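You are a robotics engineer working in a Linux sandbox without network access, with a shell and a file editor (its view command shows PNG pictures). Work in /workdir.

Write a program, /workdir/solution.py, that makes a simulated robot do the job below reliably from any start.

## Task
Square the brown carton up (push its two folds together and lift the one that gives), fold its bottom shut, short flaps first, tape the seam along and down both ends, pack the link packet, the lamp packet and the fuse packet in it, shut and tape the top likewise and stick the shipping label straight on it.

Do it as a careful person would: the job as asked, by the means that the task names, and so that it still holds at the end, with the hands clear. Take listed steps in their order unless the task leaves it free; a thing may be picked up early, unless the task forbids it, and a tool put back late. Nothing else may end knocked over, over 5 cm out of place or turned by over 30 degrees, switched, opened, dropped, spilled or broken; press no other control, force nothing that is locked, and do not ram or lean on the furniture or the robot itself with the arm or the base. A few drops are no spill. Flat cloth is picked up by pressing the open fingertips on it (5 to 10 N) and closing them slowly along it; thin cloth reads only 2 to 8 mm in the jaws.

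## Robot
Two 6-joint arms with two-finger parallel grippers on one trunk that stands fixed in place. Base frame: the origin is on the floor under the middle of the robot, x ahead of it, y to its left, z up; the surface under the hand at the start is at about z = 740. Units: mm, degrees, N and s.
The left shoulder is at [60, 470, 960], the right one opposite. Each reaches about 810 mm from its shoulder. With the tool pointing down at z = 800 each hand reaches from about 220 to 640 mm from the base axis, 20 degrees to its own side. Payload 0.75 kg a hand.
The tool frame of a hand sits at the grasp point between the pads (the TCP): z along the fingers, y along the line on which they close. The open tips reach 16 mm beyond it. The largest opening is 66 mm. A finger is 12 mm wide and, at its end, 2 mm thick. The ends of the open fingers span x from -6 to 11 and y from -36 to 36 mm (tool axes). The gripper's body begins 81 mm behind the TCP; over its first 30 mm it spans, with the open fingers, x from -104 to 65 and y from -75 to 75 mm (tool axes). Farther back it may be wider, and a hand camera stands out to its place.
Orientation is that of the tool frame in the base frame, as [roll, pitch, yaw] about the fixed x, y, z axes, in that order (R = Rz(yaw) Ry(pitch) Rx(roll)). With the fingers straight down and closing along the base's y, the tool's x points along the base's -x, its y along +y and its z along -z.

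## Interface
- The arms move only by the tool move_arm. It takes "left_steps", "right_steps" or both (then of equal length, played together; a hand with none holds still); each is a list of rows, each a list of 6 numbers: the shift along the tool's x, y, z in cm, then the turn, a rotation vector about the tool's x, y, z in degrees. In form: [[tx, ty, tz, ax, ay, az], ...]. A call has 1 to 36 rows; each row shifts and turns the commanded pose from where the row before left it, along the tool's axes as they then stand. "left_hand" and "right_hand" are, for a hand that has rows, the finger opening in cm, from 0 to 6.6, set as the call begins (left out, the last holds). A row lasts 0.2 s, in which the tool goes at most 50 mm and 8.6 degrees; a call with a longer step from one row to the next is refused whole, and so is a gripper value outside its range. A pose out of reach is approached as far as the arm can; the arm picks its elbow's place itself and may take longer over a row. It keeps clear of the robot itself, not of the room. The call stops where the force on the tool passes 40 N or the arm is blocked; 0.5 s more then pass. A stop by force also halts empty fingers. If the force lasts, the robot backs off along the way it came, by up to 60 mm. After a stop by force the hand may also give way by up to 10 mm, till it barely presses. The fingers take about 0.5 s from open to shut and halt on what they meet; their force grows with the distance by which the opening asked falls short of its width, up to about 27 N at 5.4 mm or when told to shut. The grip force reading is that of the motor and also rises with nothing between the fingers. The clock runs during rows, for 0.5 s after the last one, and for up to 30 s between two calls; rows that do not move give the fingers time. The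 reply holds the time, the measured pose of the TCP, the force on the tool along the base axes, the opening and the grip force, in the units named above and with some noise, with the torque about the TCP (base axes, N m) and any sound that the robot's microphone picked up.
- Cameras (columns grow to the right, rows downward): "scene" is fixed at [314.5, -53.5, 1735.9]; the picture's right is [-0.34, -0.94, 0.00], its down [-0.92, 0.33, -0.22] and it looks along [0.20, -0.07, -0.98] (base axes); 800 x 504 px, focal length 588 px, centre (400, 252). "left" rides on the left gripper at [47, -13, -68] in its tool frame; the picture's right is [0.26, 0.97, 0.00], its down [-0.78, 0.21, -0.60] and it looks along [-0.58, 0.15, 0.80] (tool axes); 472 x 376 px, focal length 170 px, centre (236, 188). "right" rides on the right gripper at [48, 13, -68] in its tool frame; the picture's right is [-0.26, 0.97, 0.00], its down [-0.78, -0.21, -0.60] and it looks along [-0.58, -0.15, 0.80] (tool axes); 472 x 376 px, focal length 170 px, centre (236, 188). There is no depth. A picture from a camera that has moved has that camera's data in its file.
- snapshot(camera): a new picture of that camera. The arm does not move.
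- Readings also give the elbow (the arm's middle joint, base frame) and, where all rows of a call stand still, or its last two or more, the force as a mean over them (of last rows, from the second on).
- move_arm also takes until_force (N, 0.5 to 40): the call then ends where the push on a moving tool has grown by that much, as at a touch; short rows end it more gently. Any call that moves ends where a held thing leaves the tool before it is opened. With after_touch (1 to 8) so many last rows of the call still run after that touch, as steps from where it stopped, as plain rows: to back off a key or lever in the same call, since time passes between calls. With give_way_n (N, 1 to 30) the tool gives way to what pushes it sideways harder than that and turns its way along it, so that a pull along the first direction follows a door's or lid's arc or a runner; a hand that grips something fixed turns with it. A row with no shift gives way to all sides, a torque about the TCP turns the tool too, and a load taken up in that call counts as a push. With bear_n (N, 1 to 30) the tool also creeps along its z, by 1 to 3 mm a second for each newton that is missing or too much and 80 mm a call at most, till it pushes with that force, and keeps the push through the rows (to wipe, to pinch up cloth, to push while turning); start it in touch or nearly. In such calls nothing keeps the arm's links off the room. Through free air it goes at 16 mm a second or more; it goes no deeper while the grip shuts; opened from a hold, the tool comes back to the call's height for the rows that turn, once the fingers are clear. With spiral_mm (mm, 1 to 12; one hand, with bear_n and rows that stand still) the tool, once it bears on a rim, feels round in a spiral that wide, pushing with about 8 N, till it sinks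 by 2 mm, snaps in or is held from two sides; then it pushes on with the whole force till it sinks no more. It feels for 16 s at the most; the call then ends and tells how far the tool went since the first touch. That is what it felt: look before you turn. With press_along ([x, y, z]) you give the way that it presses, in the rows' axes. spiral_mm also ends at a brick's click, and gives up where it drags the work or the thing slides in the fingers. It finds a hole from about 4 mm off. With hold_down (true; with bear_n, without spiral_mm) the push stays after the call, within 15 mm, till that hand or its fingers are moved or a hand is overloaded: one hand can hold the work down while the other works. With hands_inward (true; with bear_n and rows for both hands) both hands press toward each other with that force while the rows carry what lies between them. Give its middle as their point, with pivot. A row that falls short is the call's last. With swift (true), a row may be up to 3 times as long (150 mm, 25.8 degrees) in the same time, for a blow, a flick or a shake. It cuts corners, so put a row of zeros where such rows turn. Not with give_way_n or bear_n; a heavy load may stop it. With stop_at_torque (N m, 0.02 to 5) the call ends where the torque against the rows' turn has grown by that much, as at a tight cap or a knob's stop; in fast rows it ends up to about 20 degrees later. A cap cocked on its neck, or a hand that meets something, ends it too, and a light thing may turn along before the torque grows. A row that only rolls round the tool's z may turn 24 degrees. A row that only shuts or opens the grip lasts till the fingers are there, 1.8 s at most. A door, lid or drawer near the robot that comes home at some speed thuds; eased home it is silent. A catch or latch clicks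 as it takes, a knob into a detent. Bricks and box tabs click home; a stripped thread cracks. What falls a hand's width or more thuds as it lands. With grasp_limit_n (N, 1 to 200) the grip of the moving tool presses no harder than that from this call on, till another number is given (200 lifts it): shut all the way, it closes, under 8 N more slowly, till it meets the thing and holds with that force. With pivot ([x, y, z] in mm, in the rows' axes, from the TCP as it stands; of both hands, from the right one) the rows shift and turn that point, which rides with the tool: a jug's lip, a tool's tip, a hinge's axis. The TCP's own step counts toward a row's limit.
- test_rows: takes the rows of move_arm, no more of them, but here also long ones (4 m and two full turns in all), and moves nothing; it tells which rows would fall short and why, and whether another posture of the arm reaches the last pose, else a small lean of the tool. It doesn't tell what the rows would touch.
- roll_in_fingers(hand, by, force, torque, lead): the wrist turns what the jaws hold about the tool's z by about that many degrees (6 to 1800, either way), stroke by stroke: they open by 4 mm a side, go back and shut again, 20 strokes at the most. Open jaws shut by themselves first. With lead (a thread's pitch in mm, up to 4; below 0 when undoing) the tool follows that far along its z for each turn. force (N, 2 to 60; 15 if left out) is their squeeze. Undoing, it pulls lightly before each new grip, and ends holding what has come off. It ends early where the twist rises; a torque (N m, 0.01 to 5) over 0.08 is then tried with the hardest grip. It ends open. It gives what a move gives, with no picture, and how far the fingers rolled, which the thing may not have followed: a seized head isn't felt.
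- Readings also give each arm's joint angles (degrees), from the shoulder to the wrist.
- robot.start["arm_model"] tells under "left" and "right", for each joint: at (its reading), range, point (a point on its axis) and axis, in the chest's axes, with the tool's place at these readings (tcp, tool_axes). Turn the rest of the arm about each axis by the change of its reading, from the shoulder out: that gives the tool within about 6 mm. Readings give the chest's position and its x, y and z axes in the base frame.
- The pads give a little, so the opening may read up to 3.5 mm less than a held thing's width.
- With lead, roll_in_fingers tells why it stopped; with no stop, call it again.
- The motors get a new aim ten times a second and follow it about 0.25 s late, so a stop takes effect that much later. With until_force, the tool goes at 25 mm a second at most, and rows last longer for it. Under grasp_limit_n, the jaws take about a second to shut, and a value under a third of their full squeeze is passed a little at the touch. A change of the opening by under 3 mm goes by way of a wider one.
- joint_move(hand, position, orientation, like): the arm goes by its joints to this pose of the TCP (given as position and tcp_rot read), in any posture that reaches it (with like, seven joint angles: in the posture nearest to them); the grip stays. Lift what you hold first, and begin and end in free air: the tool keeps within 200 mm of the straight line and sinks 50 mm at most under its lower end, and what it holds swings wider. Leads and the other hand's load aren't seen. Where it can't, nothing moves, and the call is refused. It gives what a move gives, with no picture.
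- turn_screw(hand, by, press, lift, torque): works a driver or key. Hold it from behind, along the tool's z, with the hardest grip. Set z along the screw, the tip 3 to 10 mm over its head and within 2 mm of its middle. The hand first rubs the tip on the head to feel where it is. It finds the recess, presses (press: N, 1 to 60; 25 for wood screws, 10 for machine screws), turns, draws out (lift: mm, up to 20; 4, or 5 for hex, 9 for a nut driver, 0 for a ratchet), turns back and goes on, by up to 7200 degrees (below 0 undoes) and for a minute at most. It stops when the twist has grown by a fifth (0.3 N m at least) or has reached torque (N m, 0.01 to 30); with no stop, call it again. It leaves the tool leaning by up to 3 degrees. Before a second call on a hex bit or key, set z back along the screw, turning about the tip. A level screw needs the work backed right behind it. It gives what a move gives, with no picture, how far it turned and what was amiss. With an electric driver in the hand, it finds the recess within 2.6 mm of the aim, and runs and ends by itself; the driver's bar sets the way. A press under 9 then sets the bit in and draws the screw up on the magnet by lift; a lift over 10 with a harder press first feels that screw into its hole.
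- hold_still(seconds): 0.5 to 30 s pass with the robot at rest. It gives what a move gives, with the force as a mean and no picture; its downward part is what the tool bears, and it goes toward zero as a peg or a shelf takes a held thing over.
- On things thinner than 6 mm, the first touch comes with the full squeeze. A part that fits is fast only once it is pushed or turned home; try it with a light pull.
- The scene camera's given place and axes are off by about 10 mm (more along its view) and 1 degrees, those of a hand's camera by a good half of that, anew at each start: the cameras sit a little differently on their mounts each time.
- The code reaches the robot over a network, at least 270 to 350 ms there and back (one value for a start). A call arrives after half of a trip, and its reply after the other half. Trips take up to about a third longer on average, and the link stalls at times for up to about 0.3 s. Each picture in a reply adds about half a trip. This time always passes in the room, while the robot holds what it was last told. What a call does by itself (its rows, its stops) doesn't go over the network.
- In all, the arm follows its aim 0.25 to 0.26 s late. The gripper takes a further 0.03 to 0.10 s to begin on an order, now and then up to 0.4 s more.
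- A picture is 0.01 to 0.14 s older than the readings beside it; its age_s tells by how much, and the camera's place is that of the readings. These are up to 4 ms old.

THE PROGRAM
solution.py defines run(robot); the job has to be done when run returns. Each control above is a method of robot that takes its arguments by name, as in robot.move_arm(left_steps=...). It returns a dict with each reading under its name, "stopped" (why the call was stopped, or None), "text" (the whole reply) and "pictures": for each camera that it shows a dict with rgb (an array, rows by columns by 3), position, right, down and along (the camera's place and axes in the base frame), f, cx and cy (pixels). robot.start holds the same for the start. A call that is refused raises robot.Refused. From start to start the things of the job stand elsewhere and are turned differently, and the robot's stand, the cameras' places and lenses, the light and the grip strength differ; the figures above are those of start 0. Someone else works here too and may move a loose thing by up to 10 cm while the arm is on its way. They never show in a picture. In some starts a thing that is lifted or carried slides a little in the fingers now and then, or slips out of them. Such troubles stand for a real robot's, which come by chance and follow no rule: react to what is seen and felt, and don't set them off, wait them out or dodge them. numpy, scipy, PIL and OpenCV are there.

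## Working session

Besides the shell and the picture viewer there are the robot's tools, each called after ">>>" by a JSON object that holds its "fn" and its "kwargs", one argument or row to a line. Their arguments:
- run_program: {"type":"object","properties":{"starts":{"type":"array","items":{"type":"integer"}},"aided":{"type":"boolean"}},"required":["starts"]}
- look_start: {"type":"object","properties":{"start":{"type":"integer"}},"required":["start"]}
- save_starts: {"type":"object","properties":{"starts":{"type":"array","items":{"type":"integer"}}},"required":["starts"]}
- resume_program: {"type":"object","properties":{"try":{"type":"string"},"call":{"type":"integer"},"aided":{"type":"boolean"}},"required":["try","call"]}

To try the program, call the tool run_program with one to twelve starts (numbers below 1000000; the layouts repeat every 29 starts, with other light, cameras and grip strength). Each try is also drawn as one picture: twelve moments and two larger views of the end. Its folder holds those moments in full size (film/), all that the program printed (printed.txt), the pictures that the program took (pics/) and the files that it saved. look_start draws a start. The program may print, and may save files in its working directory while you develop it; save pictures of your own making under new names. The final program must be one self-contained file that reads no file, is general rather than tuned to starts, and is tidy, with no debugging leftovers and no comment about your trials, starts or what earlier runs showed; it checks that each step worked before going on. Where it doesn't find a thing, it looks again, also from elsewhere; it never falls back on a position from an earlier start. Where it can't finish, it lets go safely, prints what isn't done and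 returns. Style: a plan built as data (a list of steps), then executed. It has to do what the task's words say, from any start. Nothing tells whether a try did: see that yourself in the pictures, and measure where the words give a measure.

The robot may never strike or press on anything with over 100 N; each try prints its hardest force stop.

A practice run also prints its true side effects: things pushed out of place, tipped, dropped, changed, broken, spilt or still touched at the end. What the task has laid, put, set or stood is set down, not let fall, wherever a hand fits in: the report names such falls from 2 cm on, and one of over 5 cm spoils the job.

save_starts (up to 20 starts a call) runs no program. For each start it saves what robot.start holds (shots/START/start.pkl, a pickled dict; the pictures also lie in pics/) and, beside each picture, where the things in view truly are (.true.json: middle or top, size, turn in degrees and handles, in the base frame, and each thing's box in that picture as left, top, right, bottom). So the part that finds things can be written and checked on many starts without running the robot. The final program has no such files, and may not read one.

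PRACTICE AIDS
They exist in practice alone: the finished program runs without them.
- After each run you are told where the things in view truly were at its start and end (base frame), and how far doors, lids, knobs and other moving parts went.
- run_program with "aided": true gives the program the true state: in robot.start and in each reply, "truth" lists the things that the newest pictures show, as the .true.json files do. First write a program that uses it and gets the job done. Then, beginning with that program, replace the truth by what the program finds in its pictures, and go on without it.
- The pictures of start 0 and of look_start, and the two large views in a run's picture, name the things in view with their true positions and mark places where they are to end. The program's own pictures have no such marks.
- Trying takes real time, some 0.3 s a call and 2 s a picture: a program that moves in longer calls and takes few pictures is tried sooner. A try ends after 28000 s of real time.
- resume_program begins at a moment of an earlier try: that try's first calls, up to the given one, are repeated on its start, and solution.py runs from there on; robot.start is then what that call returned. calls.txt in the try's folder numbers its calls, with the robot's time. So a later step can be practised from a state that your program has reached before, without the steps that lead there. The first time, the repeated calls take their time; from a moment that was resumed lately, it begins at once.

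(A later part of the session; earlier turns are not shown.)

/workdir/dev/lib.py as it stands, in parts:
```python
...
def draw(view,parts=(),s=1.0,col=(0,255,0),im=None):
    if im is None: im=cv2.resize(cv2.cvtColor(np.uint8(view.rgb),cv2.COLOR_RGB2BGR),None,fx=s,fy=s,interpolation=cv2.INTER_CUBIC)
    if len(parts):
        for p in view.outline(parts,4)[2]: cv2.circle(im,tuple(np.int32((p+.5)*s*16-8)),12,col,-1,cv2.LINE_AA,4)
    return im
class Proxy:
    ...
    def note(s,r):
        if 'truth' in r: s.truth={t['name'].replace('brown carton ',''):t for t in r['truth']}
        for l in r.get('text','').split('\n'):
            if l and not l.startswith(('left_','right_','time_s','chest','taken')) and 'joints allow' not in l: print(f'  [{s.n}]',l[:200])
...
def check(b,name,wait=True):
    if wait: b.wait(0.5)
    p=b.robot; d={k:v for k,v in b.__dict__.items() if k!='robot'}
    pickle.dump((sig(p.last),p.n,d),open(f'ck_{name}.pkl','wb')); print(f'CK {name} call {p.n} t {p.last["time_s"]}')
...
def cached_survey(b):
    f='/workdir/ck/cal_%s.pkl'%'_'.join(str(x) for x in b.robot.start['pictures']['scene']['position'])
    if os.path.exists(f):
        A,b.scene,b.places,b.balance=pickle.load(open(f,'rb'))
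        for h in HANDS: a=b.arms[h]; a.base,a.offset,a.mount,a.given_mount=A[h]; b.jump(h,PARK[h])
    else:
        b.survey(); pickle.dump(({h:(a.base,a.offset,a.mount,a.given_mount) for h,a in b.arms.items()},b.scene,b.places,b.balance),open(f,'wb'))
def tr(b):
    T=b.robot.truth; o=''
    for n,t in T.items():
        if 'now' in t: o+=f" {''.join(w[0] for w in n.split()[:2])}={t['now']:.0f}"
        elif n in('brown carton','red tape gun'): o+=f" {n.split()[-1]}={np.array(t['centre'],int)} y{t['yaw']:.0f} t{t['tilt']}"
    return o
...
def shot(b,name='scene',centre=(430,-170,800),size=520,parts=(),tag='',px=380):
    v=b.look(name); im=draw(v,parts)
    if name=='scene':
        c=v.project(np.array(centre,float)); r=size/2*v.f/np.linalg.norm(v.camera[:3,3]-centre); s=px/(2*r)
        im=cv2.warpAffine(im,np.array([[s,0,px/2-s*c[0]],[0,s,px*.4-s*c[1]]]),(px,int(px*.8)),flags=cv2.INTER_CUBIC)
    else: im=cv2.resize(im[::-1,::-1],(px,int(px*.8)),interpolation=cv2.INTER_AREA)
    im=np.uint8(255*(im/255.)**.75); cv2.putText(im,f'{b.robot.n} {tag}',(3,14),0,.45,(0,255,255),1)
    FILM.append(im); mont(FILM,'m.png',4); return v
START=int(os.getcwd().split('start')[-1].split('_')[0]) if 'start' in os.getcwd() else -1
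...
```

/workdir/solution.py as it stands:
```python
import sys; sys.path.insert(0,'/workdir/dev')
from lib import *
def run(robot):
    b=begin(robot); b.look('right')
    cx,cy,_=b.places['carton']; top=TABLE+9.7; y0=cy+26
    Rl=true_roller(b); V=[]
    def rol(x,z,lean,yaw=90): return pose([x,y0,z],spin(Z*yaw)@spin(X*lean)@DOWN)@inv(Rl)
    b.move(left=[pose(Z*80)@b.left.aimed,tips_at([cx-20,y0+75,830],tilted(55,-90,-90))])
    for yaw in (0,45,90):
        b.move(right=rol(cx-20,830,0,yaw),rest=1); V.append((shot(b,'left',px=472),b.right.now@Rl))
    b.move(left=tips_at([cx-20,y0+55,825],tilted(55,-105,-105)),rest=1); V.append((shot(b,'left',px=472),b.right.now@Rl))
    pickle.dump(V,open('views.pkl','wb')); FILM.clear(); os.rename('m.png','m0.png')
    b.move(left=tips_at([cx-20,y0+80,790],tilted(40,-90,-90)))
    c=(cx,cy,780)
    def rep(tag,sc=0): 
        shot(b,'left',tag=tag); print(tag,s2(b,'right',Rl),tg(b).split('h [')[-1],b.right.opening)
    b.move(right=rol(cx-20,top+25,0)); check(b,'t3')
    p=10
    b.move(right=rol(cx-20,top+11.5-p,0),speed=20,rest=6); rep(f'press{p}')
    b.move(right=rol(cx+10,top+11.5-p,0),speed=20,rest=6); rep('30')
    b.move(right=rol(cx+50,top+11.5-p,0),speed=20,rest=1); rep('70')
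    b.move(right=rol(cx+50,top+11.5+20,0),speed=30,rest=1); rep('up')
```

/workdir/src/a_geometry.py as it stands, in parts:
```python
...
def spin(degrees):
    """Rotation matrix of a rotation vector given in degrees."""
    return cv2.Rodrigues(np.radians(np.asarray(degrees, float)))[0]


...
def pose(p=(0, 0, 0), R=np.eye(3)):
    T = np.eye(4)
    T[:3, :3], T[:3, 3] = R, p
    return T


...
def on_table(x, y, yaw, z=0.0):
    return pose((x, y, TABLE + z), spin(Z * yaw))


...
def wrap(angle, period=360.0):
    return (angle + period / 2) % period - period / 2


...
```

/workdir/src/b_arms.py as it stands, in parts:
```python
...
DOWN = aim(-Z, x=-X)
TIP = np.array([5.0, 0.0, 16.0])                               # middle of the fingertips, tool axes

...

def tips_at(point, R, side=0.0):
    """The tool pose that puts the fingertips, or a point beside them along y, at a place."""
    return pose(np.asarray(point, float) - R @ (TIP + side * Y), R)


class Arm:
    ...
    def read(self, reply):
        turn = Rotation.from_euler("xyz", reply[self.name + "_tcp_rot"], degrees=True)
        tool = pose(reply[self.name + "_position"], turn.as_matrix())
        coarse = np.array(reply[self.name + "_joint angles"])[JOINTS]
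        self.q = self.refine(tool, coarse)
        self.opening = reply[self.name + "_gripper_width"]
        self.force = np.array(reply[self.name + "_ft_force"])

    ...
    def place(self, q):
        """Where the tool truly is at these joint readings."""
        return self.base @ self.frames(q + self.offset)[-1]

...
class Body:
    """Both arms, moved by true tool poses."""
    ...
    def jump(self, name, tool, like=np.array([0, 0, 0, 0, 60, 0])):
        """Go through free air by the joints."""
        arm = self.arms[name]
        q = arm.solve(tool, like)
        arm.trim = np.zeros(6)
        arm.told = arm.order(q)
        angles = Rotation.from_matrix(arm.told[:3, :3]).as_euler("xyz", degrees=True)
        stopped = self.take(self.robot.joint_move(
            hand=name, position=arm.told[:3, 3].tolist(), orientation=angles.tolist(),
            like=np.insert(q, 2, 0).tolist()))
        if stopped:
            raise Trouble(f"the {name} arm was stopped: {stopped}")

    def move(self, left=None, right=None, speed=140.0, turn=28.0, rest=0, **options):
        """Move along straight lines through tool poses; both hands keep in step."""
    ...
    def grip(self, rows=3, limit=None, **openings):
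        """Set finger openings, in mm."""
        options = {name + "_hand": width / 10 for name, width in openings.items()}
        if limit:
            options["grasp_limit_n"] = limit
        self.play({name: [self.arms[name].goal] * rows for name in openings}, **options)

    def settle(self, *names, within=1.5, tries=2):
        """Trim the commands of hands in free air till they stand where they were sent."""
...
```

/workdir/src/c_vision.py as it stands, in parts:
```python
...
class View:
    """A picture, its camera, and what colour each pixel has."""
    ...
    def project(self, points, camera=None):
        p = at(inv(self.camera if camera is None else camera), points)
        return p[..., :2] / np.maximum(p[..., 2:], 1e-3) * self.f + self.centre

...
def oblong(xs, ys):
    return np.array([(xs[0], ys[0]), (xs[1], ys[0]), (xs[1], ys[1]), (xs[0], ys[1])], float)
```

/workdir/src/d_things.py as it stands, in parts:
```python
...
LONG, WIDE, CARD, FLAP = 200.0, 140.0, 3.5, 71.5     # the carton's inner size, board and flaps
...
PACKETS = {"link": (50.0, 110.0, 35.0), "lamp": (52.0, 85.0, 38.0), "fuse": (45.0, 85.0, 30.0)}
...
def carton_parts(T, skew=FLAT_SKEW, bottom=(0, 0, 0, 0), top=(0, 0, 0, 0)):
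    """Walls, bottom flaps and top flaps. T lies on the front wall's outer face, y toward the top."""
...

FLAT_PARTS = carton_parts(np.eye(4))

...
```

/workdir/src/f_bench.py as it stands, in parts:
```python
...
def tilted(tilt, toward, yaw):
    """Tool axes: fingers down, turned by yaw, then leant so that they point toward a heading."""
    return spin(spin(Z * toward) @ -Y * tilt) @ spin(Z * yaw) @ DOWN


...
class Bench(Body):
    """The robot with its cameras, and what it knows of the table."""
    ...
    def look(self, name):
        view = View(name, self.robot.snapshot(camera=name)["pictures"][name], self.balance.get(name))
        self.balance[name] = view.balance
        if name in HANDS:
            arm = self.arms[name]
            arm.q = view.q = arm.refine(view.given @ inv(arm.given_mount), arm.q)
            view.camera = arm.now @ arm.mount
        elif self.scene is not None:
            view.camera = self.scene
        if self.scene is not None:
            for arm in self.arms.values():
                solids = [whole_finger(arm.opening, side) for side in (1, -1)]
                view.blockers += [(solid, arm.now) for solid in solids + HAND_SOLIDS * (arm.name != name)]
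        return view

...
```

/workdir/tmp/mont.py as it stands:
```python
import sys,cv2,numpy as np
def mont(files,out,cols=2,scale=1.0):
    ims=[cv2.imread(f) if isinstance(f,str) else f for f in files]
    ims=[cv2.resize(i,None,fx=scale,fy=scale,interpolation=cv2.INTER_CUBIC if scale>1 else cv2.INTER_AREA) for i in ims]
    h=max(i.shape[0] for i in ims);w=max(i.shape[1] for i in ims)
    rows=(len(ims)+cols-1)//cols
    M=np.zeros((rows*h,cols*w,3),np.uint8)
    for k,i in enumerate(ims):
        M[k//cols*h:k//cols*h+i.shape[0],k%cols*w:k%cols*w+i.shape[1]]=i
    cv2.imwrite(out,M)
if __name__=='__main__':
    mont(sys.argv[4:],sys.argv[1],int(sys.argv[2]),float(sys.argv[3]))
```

```bash
cd /workdir; cat > dev/dry.py <<'E'
"""python dev/dry.py START [ck.pkl]: run solution.py on an ideal kinematic robot"""
import sys,os,runpy,pickle
sys.path.insert(0,'/workdir/dev')
import lib
from lib import *
start=int(sys.argv[1]); ck=os.path.abspath(sys.argv[2]) if len(sys.argv)>2 else None
s0=pickle.load(open(f'/workdir/shots/{start%29}/start.pkl','rb'))
class Fake:
    Refused=RuntimeError; start=s0; n=0; last={'time_s':0,'right_finger_force':0,'left_finger_force':0}; truth={}
    def __getattr__(s,k):
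        def f(**kw):
            s.n+=1
            if k=='snapshot': return s0
            s.last['time_s']+=.9+.2*max([len(v) for n,v in kw.items() if n.endswith('_steps')]+[0])+(k=='joint_move')*1.2
            for h in HANDS:
                if h+'_hand' in kw: s.b.arms[h].opening=kw[h+'_hand']*10
            return {}
        return f
def take(b,r):
    for a in b.arms.values(): a.q=a.goal.copy()
def look(b,name):
    v=View(name,s0['pictures'][name]); return v
def begin(robot,cls=None):
    cls=cls or getattr(lib,'Job',Bench); b=cls(robot); b.resumed=None; robot.b=b
    if ck: b.__dict__.update(pickle.load(open(ck,'rb'))[2]); b.resumed=ck.split('ck_')[-1][:-4]
    for f in glob.glob(f'/workdir/shots/{start%29}/pics/*.true.json'):
        robot.truth.update({t['name'].replace('brown carton ',''):t for t in json.load(open(f))['things']})
    robot.truth.setdefault('red tape gun',{'centre':[464,-506,769],'yaw':10,'tilt':0})
    return b
def survey(b):
    T=b.robot.truth; b.scene=np.eye(4)
    b.places={k:np.r_[T[n]['centre'][:2],T[n]['yaw']] for k,n in (('carton','brown carton'),('link','link packet'),('lamp','lamp packet'),('fuse','fuse packet')) if n in T}; b.places['table']=np.array([280,290,0.])
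    for h in HANDS: b.jump(h,PARK[h])
Body.take=take; Bench.look=look; lib.begin=begin; lib.cached_survey=survey; lib.START=start; lib.DRY=True
lib.shot=lambda b,name='scene',*a,**k:look(b,name); lib.tg=lib.tr=lambda b:''; lib.check=lambda *a,**k:None
lib.true_roller=lambda b:pose([-42,-33,237],spin(Y*-10.4))
os.makedirs('/workdir/tmp/dry',exist_ok=True); os.chdir('/workdir/tmp/dry'); open('m.png','w')
if os.path.exists('/workdir/dev/clash.py'): exec(open('/workdir/dev/clash.py').read())
r=Fake(); g=runpy.run_path('/workdir/solution.py',{'print':lambda *a,**k:None}); g['run'](r); print('dry ok',r.n,'calls',round(r.last['time_s']),'s')
E
echo "DRY=False" >> dev/lib.py
sed -i 's/for yaw in (0,45,90):/for yaw,lean in ((0,15),(45,5),(90,-5)):/; s/rol(cx-20,830,0,yaw)/rol(cx-20,820,lean,yaw)/' solution.py; python dev/dry.py 6 runs/008_start6/ck_t0.pkl 2>&1 | tail -8
```

```text
  File "/workdir/solution.py", line 10, in run
    b.move(right=rol(cx-20,820,lean,yaw),rest=1); V.append((shot(b,'left',px=472),b.right.now@Rl))
    ~~~~~~^^^^^^^^^^^^^^^^^^^^^^^^^^^^^^^^^^^^^^
  File "/workdir/src/b_arms.py", line 184, in move
    q = self.arms[name].solve(blend(way[i - 1], way[i], k / rows), track[name][-1])
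  File "/workdir/src/b_arms.py", line 123, in solve
    raise Trouble(f"the {self.name} hand cannot reach {tool[:3, 3].round()}")
lib.Trouble: the right hand cannot reach [ 390. -107. 1063.]
```

```bash
cd /workdir; sed -i 's/(90,-5)/(90,-12)/; s/rol(cx-20,820,lean,yaw)/rol(cx-20,805,lean,yaw)/; s/top+25,0)/top+25,-5)/; s/-p,0)/-p,-8)/; s/+20,0)/+20,-12)/; s/y0+75,830/y0+75,820/; s/y0+55,825/y0+55,815/' solution.py; python dev/dry.py 6 runs/008_start6/ck_t0.pkl 2>&1 | tail -8
```

```text
dry ok 11 calls 28 s
```

>>> {"fn": "resume_program", "kwargs": {
  "try": "008_start6",
  "call": 18,
  "aided": true
}}

```text
start 6: the program ran to its end; ended at 62 s after 21 calls; force stops 0; side effects: ks gun is still touched; picture: runs/011_start6/film.png
truly, at the start (base frame, mm): brown carton middle [420.0, -140.0, 742.0], turned -90.0 degrees; link packet middle [428.0, 64.0, 757.0], turned -68.0 degrees; brown carton inside top [378.0, -140.0, 813.0], turned -90.0 degrees; lamp packet middle [398.0, 224.0, 759.0], turned -66.0 degrees; fuse packet middle [302.0, 61.0, 755.0], turned -161.0 degrees; shipping label middle [573.0, 90.0, 815.0], turned -90.0 degrees; brown carton left bottom flap middle [340.0, -110.0, 748.0], turned to 0.0 degrees (shut 90.0, open 0.0); brown carton front bottom flap middle [336.0, -140.0, 742.0], turned to 0.0 degrees (shut 90.0, open 0.0); brown carton left wall middle [420.0, -110.0, 748.0], turned to 2.0 degrees (shut 90.0, open 0.0); brown carton back bottom flap middle [336.0, -280.0, 751.0], turned to 0.0 degrees (shut 90.0, open 0.0); brown carton back wall middle [420.0, -280.0, 751.0], turned to 178.0 degrees (shut 90.0, open 0.0); brown carton left top flap middle [500.0, -110.0, 748.0], turned to 0.0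 degrees (shut 90.0, open 0.0); brown carton front top flap middle [504.0, -140.0, 742.0], turned to 0.0 degrees (shut 90.0, open 0.0); brown carton back top flap middle [504.0, -280.0, 751.0], turned to 0.0 degrees (shut 90.0, open 0.0); label feeder middle [606.0, 90.0, 777.0], turned -90.0 degrees
truly, at the end (base frame, mm): brown carton middle [423.0, -145.0, 742.0], turned -90.0 degrees; link packet middle [428.0, 64.0, 757.0], turned -68.0 degrees; lamp packet middle [398.0, 224.0, 759.0], turned -66.0 degrees; fuse packet middle [302.0, 61.0, 755.0], turned -161.0 degrees; shipping label middle [573.0, 90.0, 815.0], turned -90.0 degrees; brown carton left wall middle [423.0, -115.0, 748.0], turned to 2.0 degrees (shut 90.0, open 0.0); red tape gun middle [389.0, -114.0, 907.0], turned -1.0 degrees; brown carton left bottom flap middle [343.0, -114.0, 748.0], turned to 0.0 degrees (shut 90.0, open 0.0); brown carton front bottom flap middle [339.0, -144.0, 742.0], turned to 0.0 degrees (shut 90.0, open 0.0); brown carton left top flap middle [503.0, -115.0, 748.0], turned to 0.0 degrees (shut 90.0, open 0.0); brown carton front top flap middle [507.0, -145.0, 742.0], turned to 0.0 degrees (shut 90.0, open 0.0); label feeder middle [606.0, 90.0, 777.0], turned -90.0 degrees; brown carton back wall middle [422.0, -285.0, 751.0], turned to 178.0 degrees (shut 90.0, open 0.0); brown carton back bottom flap middle [338.0, -284.0, 751.0], turned to 0.0 degrees (shut 90.0, open 0.0); brown carton back top flap middle [506.0, -285.0, 751.0], turned to 0.0 degrees (shut 90.0, open 0.0); carton leaflet middle [784.0, -240.0, 873.0], turned -90.0 degrees
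truly, parts that move: brown carton left bottom flap turns from 90 (shut) to 0 (open) degrees: 0 at the start, 0 to 0 on the way, 0 at the end; brown carton front bottom flap turns from 90 (shut) to 0 (open) degrees: 0 at the start, 0 to 0 on the way, 0 at the end; brown carton left wall turns from 90 (shut) to 0 (open) degrees: 2 at the start, 2 to 2 on the way, 2 at the end; brown carton back bottom flap turns from 90 (shut) to 0 (open) degrees: 0 at the start, 0 to 0 on the way, 0 at the end; brown carton back wall turns from 90 (shut) to 0 (open) degrees: 178 at the start, 178 to 178 on the way, 178 at the end; brown carton left top flap turns from 90 (shut) to 0 (open) degrees: 0 at the start, 0 to 0 on the way, 0 at the end; brown carton front top flap turns from 90 (shut) to 0 (open) degrees: 0 at the start, 0 to 0 on the way, 0 at the end; brown carton back top flap turns from 90 (shut) to 0 (open) degrees: 0 at the start, 0 to 0 on the way, 0 at the end
```

```bash
cd /workdir; cat runs/011_start6/log.txt; cat > tmp/g2.py <<'E'
import sys;sys.path.append('dev')
from lib import *
V=pickle.load(open('runs/011_start6/views.pkl','rb')); o=[]
for v,R in V[1:]:
    c=v.project(R[:3,3]+Z*20); s=4.
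    im=cv2.warpAffine(draw(v),np.array([[-s,0,200+s*c[0]],[0,-s,200+s*c[1]]]),(400,400),flags=cv2.INTER_CUBIC); o.append(np.uint8(255*(im/255.)**.6))
m=cv2.imread('runs/011_start6/m.png'); cv2.imwrite('tmp/a.png',np.vstack([np.hstack(o),cv2.resize(m,(1200,240))]))
E
python tmp/g2.py
```

```text
resumed /008_start6/ck_t0.pkl 0.0
CK t3 call 31 t 47.7
press10 r [ 400 -110  759] e[2 6 8] F[4 6 5]  0.8 -0.3  2.3] swing -10.1 pry 9.6 low 732.0 21.7
30 r [ 428 -111  759] e[0 5 8] F[-1  0  1]  0.5 -0.9  2.5] swing -9.7 pry 9.5 low 732.0 21.7
70 r [ 467 -111  759] e[-1  5  8] F[-6 -7 -3]  0.9 -0.5  2.7] swing -10.3 pry 9.5 low 732.0 21.7
up r [ 464 -114  776] e[-4  2 -5] F[ 8 12 -3]  1.  -0.2  2.9] swing -10.5 pry 9.8 low 744.0 21.7
```

View /workdir/tmp/a.png

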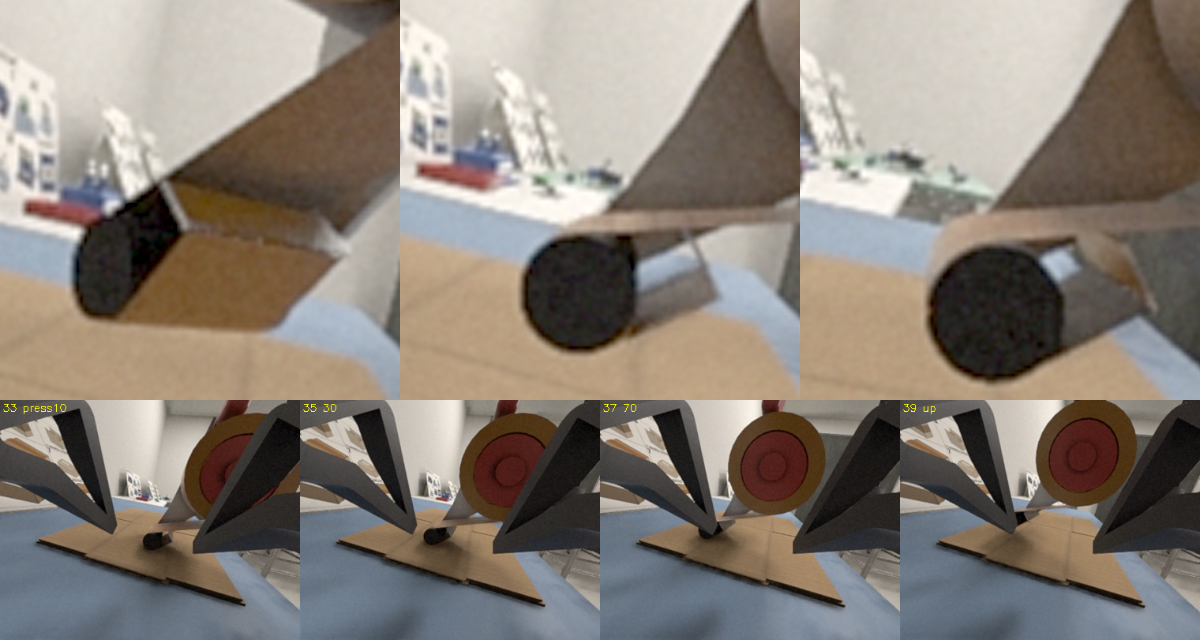

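```bash
cd /workdir
cat > tmp/lay.py <<'E'
import sys;sys.path.append('dev')
from lib import *
ims=[]
for s in range(19):
    T={}
    for f in glob.glob(f'shots/{s}/pics/*.true.json'): T.update({t['name']:t for t in json.load(open(f))['things']})
    im=np.full((190,300,3),255,np.uint8); P=lambda p:np.int32(np.stack([(420-p[...,1])/4,(900-p[...,0])/4],-1))
    for x in range(200,900,100): cv2.line(im,tuple(P(np.array([x,420]))),tuple(P(np.array([x,-800]))),(225,225,225) if x!=400 else (170,170,170))
    for y in range(-700,500,100): cv2.line(im,tuple(P(np.array([0,y]))),tuple(P(np.array([900,y]))),(225,225,225) if y else (170,170,170))
    for n,t in T.items():
        if 'size' in t and 'centre' in t:
            a,c=t['size'][0]/2,t['size'][1]/2; o=oblong((-a,a),(-c,c))
            if n=='brown carton': continue
            cv2.polylines(im,[P(o@spin(Z*t['yaw'])[:2,:2].T+t['centre'][:2])],1,(0,0,200) if 'packet' in n else (0,0,0))
    t=T.get('brown carton inside')
    if t: R=spin(Z*t['yaw'])[:2,:2]; cv2.polylines(im,[P((FLAT_SHAPE[0]+[0,42])@R.T+t['top'][:2])],1,(0,140,0))
    cv2.putText(im,str(s),(3,14),0,.5,(255,0,0)); ims.append(im)
mont(ims,'tmp/a.png',5)
E
python tmp/lay.py
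```

```text
(no output)
```

View /workdir/tmp/a.png

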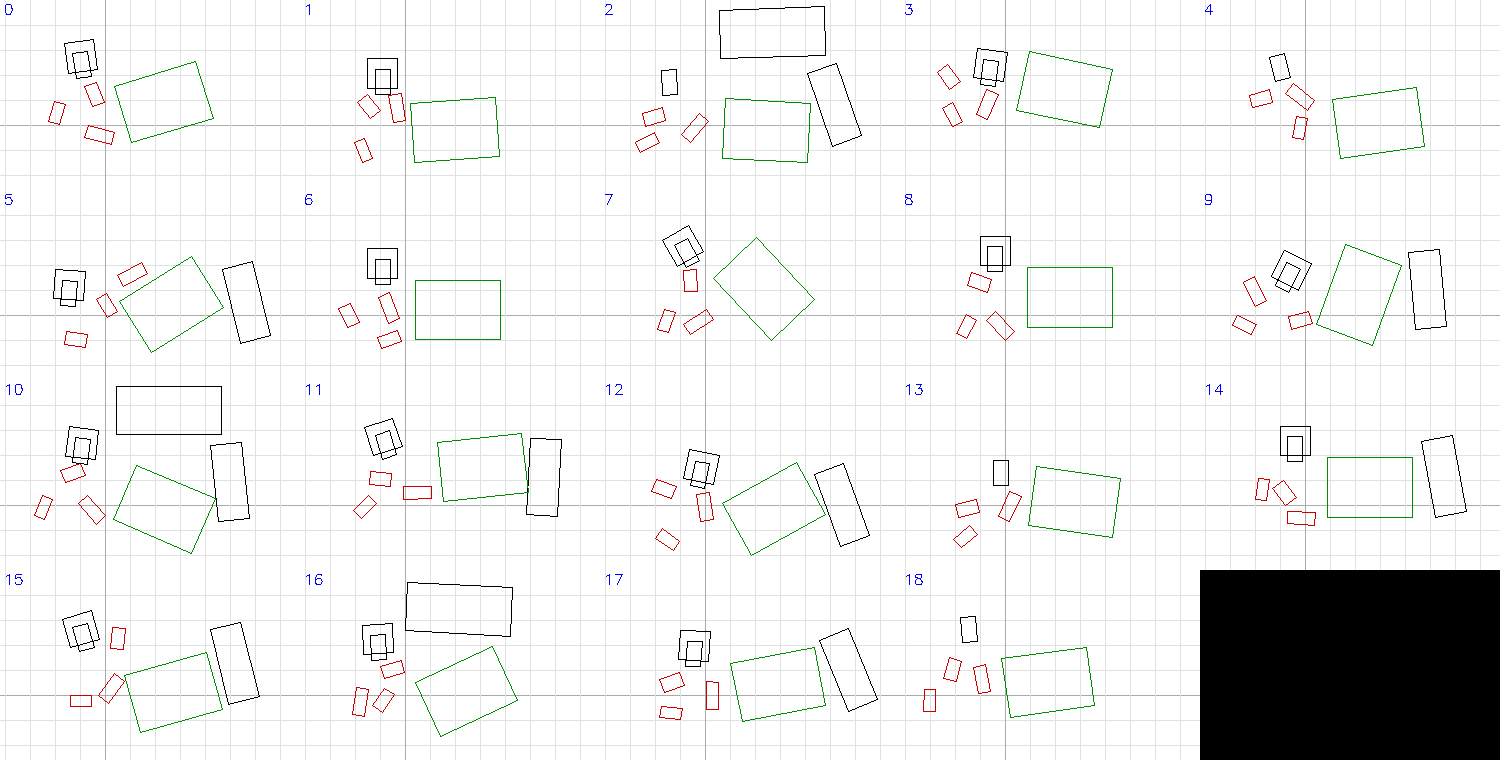

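```bash
cd /workdir
python - <<'E'
import re
p='src/d_things.py'; s=open(p).read()
s=s.replace('''FLAT_PARTS = carton_parts''','''# A carton's state: where its middle is, its yaw, its roll about its length, its skew, its flaps.
PLACE, ROLL, SKEW, FLAPS = slice(0, 3), 3, 4, {-1: slice(5, 9), 1: slice(9, 13)}


def carton_model(state):
    """The pose of the middle of a carton that rests on the table, and its parts."""
    skew = np.radians(state[SKEW])
    middle = on_table(*state[PLACE]) @ pose(R=spin(X * state[ROLL]))
    corner = pose((-WIDE / 2 * np.cos(skew), 0, -CARD - WIDE / 2 * np.sin(skew)))
    parts = carton_parts(middle @ corner, state[SKEW], state[FLAPS[-1]], state[FLAPS[1]])
    lift = pose(Z * (TABLE - min(at(T, solid.points)[:, 2].min() for solid, T in parts)))
    return lift @ middle, [(solid, lift @ T) for solid, T in parts]


FLAT_PARTS = carton_parts''')
open(p,'w').write(s)
p='src/b_arms.py'; s=open(p).read()
s=s.replace('''def tips_at(point, R, side=0.0):
    """The tool pose that puts the fingertips, or a point beside them along y, at a place."""
    return pose(np.asarray(point, float) - R @ (TIP + side * Y), R)''','''def tips_at(point, R, spot=TIP):
    """The tool pose that puts the fingertips, or another spot of the tool, at a place."""
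    return pose(np.asarray(point, float) - R @ spot, R)''')
s=s.replace('''TIP = np.array([5.0, 0.0, 16.0])               ''','''HEEL, TOE = np.array([10.0, 0.0, 15.0]), np.array([0.0, 0.0, 15.0])   # the tips' two corners
TIP = np.array([5.0, 0.0, 16.0])               ''')
open(p,'w').write(s)
E
cat > dev/exp.py <<'E'
from lib import *
def shift_packet(b,name,to):
    x,y,yaw=b.places[name]; h=PACKETS[name][2]
    def P(x,y,yaw,z): return tips_at([x,y,TABLE+z],tilted(0,0,yaw))
    yaw=wrap(yaw+90+50,180)-50
    b.jump('left',P(x,y,yaw,90)); b.move(left=P(x,y,yaw,h-20)); b.grip(left=0,limit=12,rows=5)
    b.move(left=[P(x,y,yaw,h+30),P(*to,h+30),P(*to,h-19)],turn=40); b.grip(left=66); b.move(left=P(*to,90))
    b.places[name]=np.array([to[0],to[1],to[2]-90])
def clear6(b):
    shift_packet(b,'fuse',(300,230,-90)); shift_packet(b,'link',(490,220,-90))
E
cat > solution.py <<'E'
import sys; sys.path.insert(0,'/workdir/dev')
from exp import *
def run(robot):
    b=begin(robot); cached_survey(b); clear6(b)
    lt,rt,rz={6:(28,0,0),35:(28,28,4),64:(50,0,0)}[START]
    T=on_table(*b.places['carton'])
    L=lambda x,z,t=lt: T@tips_at([x,0,z+10*np.sin(np.radians(t))],tilted(t,0,0),TOE)
    R=lambda x,z,t=rt: T@tips_at([x,0,z+10*np.sin(np.radians(t))],tilted(t,180,180),TOE)
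    b.jump('left',L(-125,80)); b.jump('right',R(255,80))
    b.move(left=L(-112,10),right=R(255,10)); b.settle('left','right'); check(b,'s0')
    b.move(left=[L(-112,-1),L(-102,-1)],right=[R(255,rz),R(242,rz)],speed=30,rest=1)
    b.grip(left=66,right=66,rows=1)
    def rep(tag):
        b.look('scene'); I=inv(T); print(tag,at(I@b.left.now,TOE),at(I@b.right.now,TOE),b.left.force,b.right.force,tr(b).split(' lb')[0][:60],b.robot.truth.get('left wall',{}).get('now'))
    rep('touch'); shot(b,parts=[(s,b.left.now) for s in HAND_SOLIDS],centre=(420,0,800),size=330); shot(b,parts=[(s,b.right.now) for s in HAND_SOLIDS],centre=(420,-350,850),size=330)
    b.move(left=L(-112,-1),right=R(228,rz),speed=30,rest=1); rep('12')
    b.move(left=L(-112,-1),right=R(224,rz+40),speed=30,rest=1); rep('lift')
    for d in (20,28,36,44,52):
        b.move(left=L(-100-d*.6,-1),right=R(236-d,rz+40),speed=30,rest=1); rep(d)
        if b.robot.truth.get('left wall',{}).get('now',0)>12: break
    shot(b,'left'); shot(b); check(b,'s1')
E
python dev/dry.py 6 2>&1 | tail -8;  python dev/dry.py 64 2>&1 | tail -8
```

```text
dry ok 26 calls 49 s
dry ok 26 calls 49 s
```

>>> {"fn": "run_program", "kwargs": {
  "starts": [6,35,64],
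  "aided": true
}}

```text
start 6: the program ran to its end; ended at 57 s after 41 calls; force stops 0; side effects: ks carton back is still touched; ks carton left is still touched; picture: runs/012_start6/film.png
truly, at the start (base frame, mm): brown carton middle [420.0, -140.0, 742.0], turned -90.0 degrees; link packet middle [428.0, 64.0, 757.0], turned -68.0 degrees; brown carton inside top [378.0, -140.0, 813.0], turned -90.0 degrees; lamp packet middle [398.0, 224.0, 759.0], turned -66.0 degrees; fuse packet middle [302.0, 61.0, 755.0], turned -161.0 degrees; shipping label middle [573.0, 90.0, 815.0], turned -90.0 degrees; brown carton left bottom flap middle [340.0, -110.0, 748.0], turned to 0.0 degrees (shut 90.0, open 0.0); brown carton front bottom flap middle [336.0, -140.0, 742.0], turned to 0.0 degrees (shut 90.0, open 0.0); brown carton left wall middle [420.0, -110.0, 748.0], turned to 2.0 degrees (shut 90.0, open 0.0); brown carton back bottom flap middle [336.0, -280.0, 751.0], turned to 0.0 degrees (shut 90.0, open 0.0); brown carton back wall middle [420.0, -280.0, 751.0], turned to 178.0 degrees (shut 90.0, open 0.0); brown carton left top flap middle [500.0, -110.0, 748.0], turned to 0.0 degrees (shut 90.0, open 0.0); brown carton front top flap middle [504.0, -140.0, 742.0], turned to 0.0 degrees (shut 90.0, open 0.0); brown carton back top flap middle [504.0, -280.0, 751.0], turned to 0.0 degrees (shut 90.0, open 0.0); label feeder middle [606.0, 90.0, 777.0], turned -90.0 degrees
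truly, at the end (base frame, mm): brown carton middle [426.0, -101.0, 753.0], turned -91.0 degrees; link packet middle [489.0, 224.0, 757.0], turned -179.0 degrees; brown carton inside top [384.0, -93.0, 824.0], turned -91.0 degrees; lamp packet middle [394.0, 224.0, 759.0], turned -66.0 degrees; fuse packet middle [299.0, 231.0, 755.0], turned -179.0 degrees; shipping label middle [573.0, 90.0, 815.0], turned -90.0 degrees; brown carton right wall middle [424.0, -270.0, 774.0], turned to 2.1 degrees (shut 90.0, open 0.0); brown carton left wall middle [426.0, -70.0, 756.0], turned to 2.1 degrees (shut 90.0, open 0.0); brown carton back wall middle [425.0, -239.0, 777.0], turned to 177.9 degrees (shut 90.0, open 0.0); brown carton left top flap middle [506.0, -71.0, 756.0], turned to 0.0 degrees (shut 90.0, open 0.0); brown carton left bottom flap middle [346.0, -70.0, 756.0], turned to 0.0 degrees (shut 90.0, open 0.0); brown carton front top flap middle [510.0, -102.0, 753.0], turned to -0.0 degrees (shut 90.0, open 0.0); brown carton back bottom flap middle [341.0, -238.0, 777.0], turned to 0.0 degrees (shut 90.0, open 0.0); brown carton back top flap middle [508.0, -240.0, 777.0], turned to 0.0 degrees (shut 90.0, open 0.0); brown carton front bottom flap middle [342.0, -100.0, 753.0], turned to 0.0 degrees (shut 90.0, open 0.0); red tape gun middle [464.0, -506.0, 769.0], turned 10.0 degrees
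truly, parts that move: brown carton left bottom flap turns from 90 (shut) to 0 (open) degrees: 0 at the start, 0 to 0 on the way, 0 at the end; brown carton front bottom flap turns from 90 (shut) to 0 (open) degrees: 0 at the start, 0 to 0 on the way, 0 at the end; brown carton left wall turns from 90 (shut) to 0 (open) degrees: 2 at the start, 2 to 2.1 on the way, 2.1 at the end; brown carton back bottom flap turns from 90 (shut) to 0 (open) degrees: 0 at the start, 0 to 0 on the way, 0 at the end; brown carton back wall turns from 90 (shut) to 0 (open) degrees: 178 at the start, 177.9 to 178 on the way, 177.9 at the end; brown carton left top flap turns from 90 (shut) to 0 (open) degrees: 0 at the start, 0 to 0 on the way, 0 at the end; brown carton front top flap turns from 90 (shut) to 0 (open) degrees: 0 at the start, 0 to 0 on the way, -0 at the end; brown carton back top flap turns from 90 (shut) to 0 (open) degrees: 0 at the start, 0 to 0 on the way, 0 at the end

start 35: the program ran to its end; ended at 61 s after 42 calls; force stops 0; side effects: ks carton right is still touched; ks carton back is still touched; ks carton left is still touched; picture: runs/012_start35/film.png
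truly, at the start (base frame, mm): link packet middle [428.0, 64.0, 757.0], turned -68.0 degrees; brown carton inside top [378.0, -140.0, 813.0], turned -90.0 degrees; lamp packet middle [398.0, 224.0, 759.0], turned -66.0 degrees; fuse packet middle [302.0, 61.0, 755.0], turned -161.0 degrees; shipping label middle [573.0, 90.0, 815.0], turned -90.0 degrees; brown carton left bottom flap middle [340.0, -110.0, 748.0], turned to 0.0 degrees (shut 90.0, open 0.0); brown carton front bottom flap middle [336.0, -140.0, 742.0], turned to 0.0 degrees (shut 90.0, open 0.0); brown carton left wall middle [420.0, -110.0, 748.0], turned to 2.0 degrees (shut 90.0, open 0.0); brown carton back bottom flap middle [336.0, -280.0, 751.0], turned to 0.0 degrees (shut 90.0, open 0.0); brown carton back wall middle [420.0, -280.0, 751.0], turned to 178.0 degrees (shut 90.0, open 0.0); brown carton left top flap middle [500.0, -110.0, 748.0], turned to 0.0 degrees (shut 90.0, open 0.0); brown carton front top flap middle [504.0, -140.0, 742.0], turned to 0.0 degrees (shut 90.0, open 0.0); brown carton back top flap middle [504.0, -280.0, 751.0], turned to 0.0 degrees (shut 90.0, open 0.0); label feeder middle [606.0, 90.0, 777.0], turned -90.0 degrees
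truly, at the end (base frame, mm): brown carton middle [424.0, -100.0, 753.0], turned -90.0 degrees; link packet middle [492.0, 222.0, 757.0], turned -180.0 degrees; brown carton inside top [382.0, -92.0, 824.0], turned -90.0 degrees; lamp packet middle [397.0, 224.0, 759.0], turned -66.0 degrees; fuse packet middle [302.0, 231.0, 755.0], turned -180.0 degrees; shipping label middle [573.0, 90.0, 815.0], turned -90.0 degrees; brown carton left wall middle [424.0, -70.0, 756.0], turned to 2.1 degrees (shut 90.0, open 0.0); brown carton right wall middle [423.0, -269.0, 775.0], turned to 2.1 degrees (shut 90.0, open 0.0); brown carton left top flap middle [504.0, -70.0, 756.0], turned to 0.0 degrees (shut 90.0, open 0.0); brown carton back wall middle [423.0, -238.0, 778.0], turned to 177.9 degrees (shut 90.0, open 0.0); brown carton right top flap middle [503.0, -269.0, 775.0], turned to -0.0 degrees (shut 90.0, open 0.0); brown carton right bottom flap middle [343.0, -268.0, 775.0], turned to -0.0 degrees (shut 90.0, open 0.0); brown carton left bottom flap middle [344.0, -69.0, 756.0], turned to 0.0 degrees (shut 90.0, open 0.0); brown carton front top flap middle [508.0, -101.0, 753.0], turned to -0.0 degrees (shut 90.0, open 0.0); brown carton back top flap middle [507.0, -239.0, 778.0], turned to 0.0 degrees (shut 90.0, open 0.0); brown carton back bottom flap middle [339.0, -238.0, 778.0], turned to 0.0 degrees (shut 90.0, open 0.0)
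truly, parts that move: brown carton left bottom flap turns from 90 (shut) to 0 (open) degrees: 0 at the start, 0 to 0 on the way, 0 at the end; brown carton front bottom flap turns from 90 (shut) to 0 (open) degrees: 0 at the start, 0 to 0 on the way, 0 at the end; brown carton left wall turns from 90 (shut) to 0 (open) degrees: 2 at the start, 2 to 2.1 on the way, 2.1 at the end; brown carton back bottom flap turns from 90 (shut) to 0 (open) degrees: 0 at the start, 0 to 0 on the way, 0 at the end; brown carton back wall turns from 90 (shut) to 0 (open) degrees: 178 at the start, 177.9 to 178 on the way, 177.9 at the end; brown carton left top flap turns from 90 (shut) to 0 (open) degrees: 0 at the start, 0 to 0 on the way, 0 at the end; brown carton front top flap turns from 90 (shut) to 0 (open) degrees: 0 at the start, 0 to 0 on the way, -0 at the end; brown carton back top flap turns from 90 (shut) to 0 (open) degrees: 0 at the start, 0 to 0 on the way, 0 at the end

start 64: the program ran to its end; ended at 104 s after 71 calls; force stops 0; side effects: ks carton back is still touched; ks carton left is still touched; picture: runs/012_start64/film.png
truly, at the start (base frame, mm): brown carton middle [420.0, -140.0, 742.0], turned -90.0 degrees; link packet middle [428.0, 64.0, 757.0], turned -68.0 degrees; brown carton inside top [378.0, -140.0, 813.0], turned -90.0 degrees; lamp packet middle [398.0, 224.0, 759.0], turned -66.0 degrees; fuse packet middle [302.0, 61.0, 755.0], turned -161.0 degrees; shipping label middle [573.0, 90.0, 815.0], turned -90.0 degrees; brown carton left bottom flap middle [340.0, -110.0, 748.0], turned to 0.0 degrees (shut 90.0, open 0.0); brown carton front bottom flap middle [336.0, -140.0, 742.0], turned to 0.0 degrees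 (shut 90.0, open 0.0); brown carton back bottom flap middle [336.0, -280.0, 751.0], turned to 0.0 degrees (shut 90.0, open 0.0); brown carton left wall middle [420.0, -110.0, 748.0], turned to 2.0 degrees (shut 90.0, open 0.0); brown carton back wall middle [420.0, -280.0, 751.0], turned to 178.0 degrees (shut 90.0, open 0.0); label feeder middle [606.0, 90.0, 777.0], turned -90.0 degrees; brown carton left top flap middle [500.0, -110.0, 748.0], turned to 0.0 degrees (shut 90.0, open 0.0); brown carton front top flap middle [504.0, -140.0, 742.0], turned to 0.0 degrees (shut 90.0, open 0.0); brown carton back top flap middle [504.0, -280.0, 751.0], turned to 0.0 degrees (shut 90.0, open 0.0)
truly, at the end (base frame, mm): brown carton middle [432.0, -104.0, 752.0], turned -92.0 degrees; link packet middle [494.0, 220.0, 757.0], turned 180.0 degrees; brown carton inside top [390.0, -95.0, 824.0], turned -92.0 degrees; lamp packet middle [398.0, 224.0, 759.0], turned -66.0 degrees; fuse packet middle [300.0, 235.0, 755.0], turned -180.0 degrees; shipping label middle [573.0, 90.0, 815.0], turned -90.0 degrees; brown carton right wall middle [427.0, -273.0, 773.0], turned to 2.4 degrees (shut 90.0, open 0.0); brown carton left wall middle [433.0, -73.0, 756.0], turned to 2.4 degrees (shut 90.0, open 0.0); brown carton back wall middle [428.0, -242.0, 777.0], turned to 177.6 degrees (shut 90.0, open 0.0); brown carton left bottom flap middle [353.0, -71.0, 756.0], turned to 0.0 degrees (shut 90.0, open 0.0); brown carton left top flap middle [513.0, -76.0, 756.0], turned to 0.0 degrees (shut 90.0, open 0.0); brown carton back bottom flap middle [344.0, -240.0, 777.0], turned to 0.0 degrees (shut 90.0, open 0.0); brown carton front bottom flap middle [348.0, -102.0, 752.0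], turned to 0.0 degrees (shut 90.0, open 0.0); brown carton back top flap middle [512.0, -244.0, 777.0], turned to 0.0 degrees (shut 90.0, open 0.0); brown carton front top flap middle [516.0, -106.0, 752.0], turned to -0.0 degrees (shut 90.0, open 0.0); red tape gun middle [464.0, -506.0, 769.0], turned 10.0 degrees
truly, parts that move: brown carton left bottom flap turns from 90 (shut) to 0 (open) degrees: 0 at the start, 0 to 0 on the way, 0 at the end; brown carton front bottom flap turns from 90 (shut) to 0 (open) degrees: 0 at the start, 0 to 0 on the way, 0 at the end; brown carton back bottom flap turns from 90 (shut) to 0 (open) degrees: 0 at the start, 0 to 0 on the way, 0 at the end; brown carton left wall turns from 90 (shut) to 0 (open) degrees: 2 at the start, 2 to 2.4 on the way, 2.4 at the end; brown carton back wall turns from 90 (shut) to 0 (open) degrees: 178 at the start, 177.6 to 178 on the way, 177.6 at the end; brown carton left top flap turns from 90 (shut) to 0 (open) degrees: 0 at the start, 0 to 0 on the way, 0 at the end; brown carton front top flap turns from 90 (shut) to 0 (open) degrees: 0 at the start, 0 to 0 on the way, -0 at the end; brown carton back top flap turns from 90 (shut) to 0 (open) degrees: 0 at the start, 0 to 0 on the way, 0 at the end
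```

```bash
cd /workdir; for s in 6 35 64; do grep -v "^{" runs/012_start$s/log.txt | sed 's/gun=.*t0//' | cut -c1-170; done; python tmp/mont.py tmp/a.png 1 1 runs/012_start{6,35}/m.png
```

```text
CK s0 call 19 t 34.8
touch [-101.6    2.     6.4] [252.    0.7   1.7] [-3.   3.9  1.9] [-4.  -4.7  6.5]  carton=[ 420 -141  742] y-90 t0 lw=2 bw=178 lt=0 2.0
12 [-109.4    0.8    5.6] [239.6   2.4   1.8] [ 7.4 -7.1 -0.6] [-4.4 -6.6  9. ]  carton=[ 421 -134  742] y-90 t0 lw=2 bw=178 2.0
lift [-114.3    5.8    5.6] [232.4  -0.5  37.5] [-0.9  3.2  2.3] [-0.1 -2.6 -4.5]  carton=[ 422 -129  752] y-91 t6 lw=2 bw=178 lt=0 2.0
20 [-116.7    9.2    6.1] [229.6   1.2  39.2] [0.  3.4 3.9] [-5.1 -8.3  0. ]  carton=[ 423 -127  753] y-91 t6 lw=2 bw=178 lt=0 2.0
28 [-123.    10.4    6. ] [223.    2.   38.9] [2.4 1.6 2.7] [-5.2 -8.4  1. ]  carton=[ 423 -120  753] y-91 t6 lw=2 bw=178 lt=0 2.0
36 [-129.5   12.4    6. ] [217.    2.   38.9] [ 5.  -1.   2.3] [-5.7 -8.6  1.7]  carton=[ 424 -114  753] y-91 t6 lw=2 bw=178 lt=0 2.1
44 [-135.3   13.7    6. ] [210.7   2.6  38.6] [7.  0.  3.2] [-6.2 -9.2  2.5]  carton=[ 425 -108  753] y-91 t6 lw=2 bw=178 lt=0 2.1
52 [-141.9   15.4    6. ] [204.7   4.1  38.7] [7.5 0.4 2.6] [ -6.5 -10.6   1.7]  carton=[ 426 -102  753] y-91 t6 lw=2 bw=178 lt=0 2.1
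CK s1 call 41 t 56.5
CK s0 call 20 t 38.0
touch [-101.2    2.1    5.7] [244.7   3.1   9.2] [-0.4  0.2  1.3] [-1.1 -0.4  2.1]  lw=2 bw=178 lt=0 2.0
12 [-111.1    3.5    5.5] [234.7   3.5   8.7] [ 8.1 -6.6  0.2] [ 1.8 -2.9  0.5]  lw=2 bw=178 lt=0 2.0
lift [-112.9    4.     5.9] [230.8   0.9  46.2] [-1.9  4.7  0.9] [ 3.  -2.4 -4.8]  lw=2 lt=0 bw=178 2.0
20 [-115.3    7.4    5.8] [228.    1.5  46.3] [-1.2  5.1  2.7] [ 0.9 -4.7 -2.7]  lw=2 lt=0 bw=178 2.0
28 [-121.5   10.8    5.6] [221.7   1.7  46.3] [ 7.5 -2.5  1.1] [-0.5 -6.3 -1.8]  lw=2 lt=0 bw=178 2.0
36 [-127.9   12.     5.5] [215.5   3.7  47.4] [ 6.8 -2.5  1.8] [-4.  -5.7 -0.7]  lw=2 lt=0 bw=178 2.1
44 [-133.6   12.7    5.9] [209.2   5.2  48.1] [ 6.5 -1.1  1.8] [-3.6 -7.3  2.3]  lw=2 lt=0 bw=178 2.1
52 [-140.3   14.1    5.8] [202.7   5.8  48.6] [ 6.8 -0.5  2.8] [-2.8 -7.4  2.4]  lw=2 lt=0 bw=178 2.1
CK s1 call 42 t 61.0
CK s0 call 49 t 82.3
touch [-103.7    1.4    8.2] [252.4  -1.1   1.3] [-3.4  3.9  3.5] [-6.2 -4.5  8.2]  lw=2 bw=178 2.0
12 [-108.3   -2.9    7.8] [238.4  -1.1   1.3] [ 5.6 -7.  -2.4] [-6.5 -5.6  6.4]  lw=2 bw=178 2.0
lift [-112.1    0.4    8. ] [232.6  -0.   38.5] [ 1.6 -1.6 -0.4] [ 1.6 -2.5 -4. ]  lw=2 bw=178 2.1
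20 [-113.3    2.     7.8] [231.3   0.5  39.1] [0.6 0.3 2.3] [-2.  -7.3  1. ]  lw=2 bw=178 2.1
28 [-119.6    5.5    7.8] [225.8   1.2  38.4] [ 3.7 -0.3 -1.2] [-3.7 -9.1  0.9]  lw=2 bw=178 2.2
36 [-126.1    6.8    8. ] [219.2   0.8  38.4] [4.  0.9 0.2] [-4.9 -8.8  0.8]  lw=2 bw=178 2.3
44 [-132.3    7.9    8.1] [213.2   2.2  38.4] [ 4.2 -0.1 -1.1] [ -7.  -10.8   1.9]  lw=2 bw=178 2.3
52 [-138.2    8.8    8. ] [207.5   3.3  38.1] [ 5.2 -0.6  0.5] [ -5.5 -11.2   1.7]  lw=2 bw=178 2.4
CK s1 call 71 t 104.1
```

View /workdir/tmp/a.png

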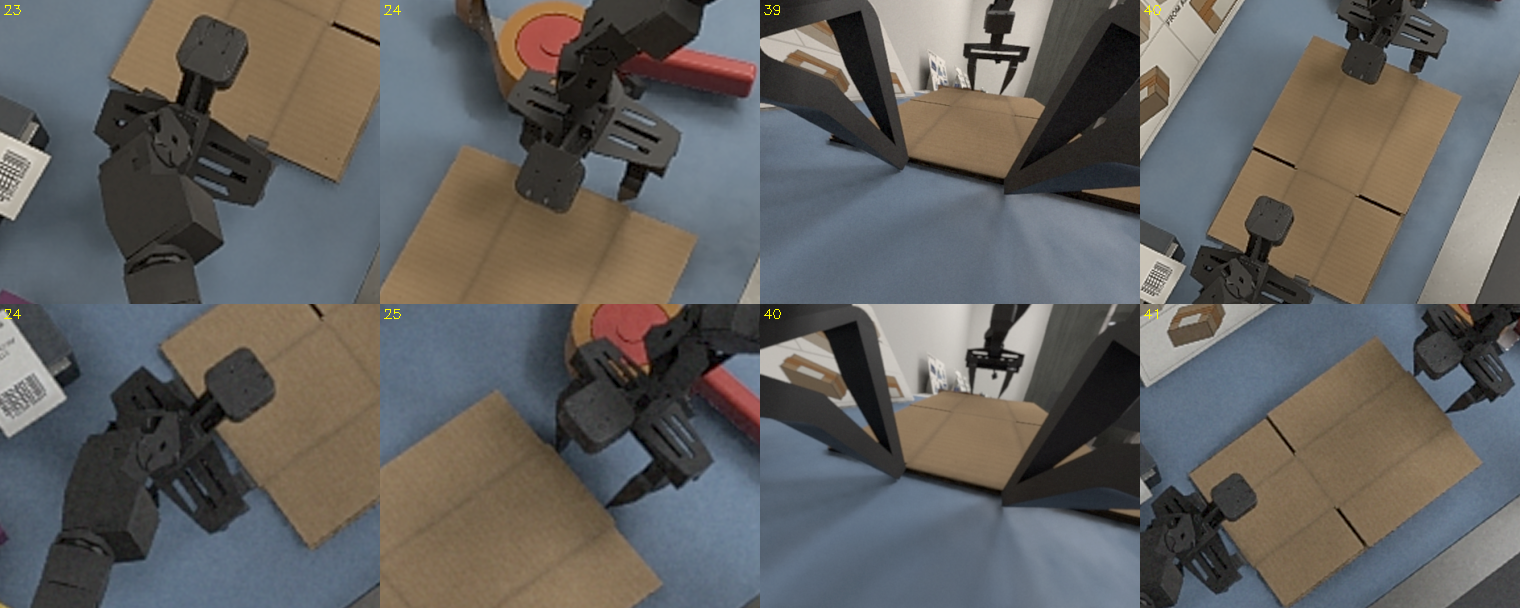

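```bash
cd /workdir; cat > solution.py <<'E'
import sys; sys.path.insert(0,'/workdir/dev')
from exp import *
def run(robot):
    b=begin(robot); cached_survey(b); clear6(b)
    lt,rt,rz={6:(52,0,1),35:(52,28,4),64:(28,0,1)}[START]
    T=on_table(*b.places['carton']); I=inv(T)
    L=lambda x,z,t=lt: T@tips_at([x,0,z+10*np.sin(np.radians(t))],tilted(t,0,0),TOE)
    R=lambda x,z,t=rt: T@tips_at([x,0,z+10*np.sin(np.radians(t))],tilted(t,180,180),TOE)
    b.jump('left',L(-125,80)); b.jump('right',R(255,80))
    b.move(left=L(-112,10),right=R(255,10)); b.settle('left','right')
    b.move(left=[L(-112,0),L(-98,0)],right=[R(255,rz+2),R(238,rz)],speed=30,rest=1)
    def rep(tag):
        b.look('scene'); print(tag,at(I@b.left.now,TOE),at(I@b.right.now,TOE),b.left.force,b.right.force,b.robot.truth.get('left wall',{}).get('now'))
    rep('touch')
    b.move(left=[L(-85,-1)]*2,right=[R(228,rz),R(226,rz+40)],speed=30,rest=1); rep('lift'); check(b,'s1')
    for d in (24,32,40,48,56,64):
        b.move(left=L(-100+d*.8,-1),right=R(238-d,rz+40),speed=30,rest=1); rep(d)
        if b.robot.truth.get('left wall',{}).get('now',0)>12: break
    shot(b,'left'); shot(b); check(b,'s2')
E
```

```text
(no output)
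```

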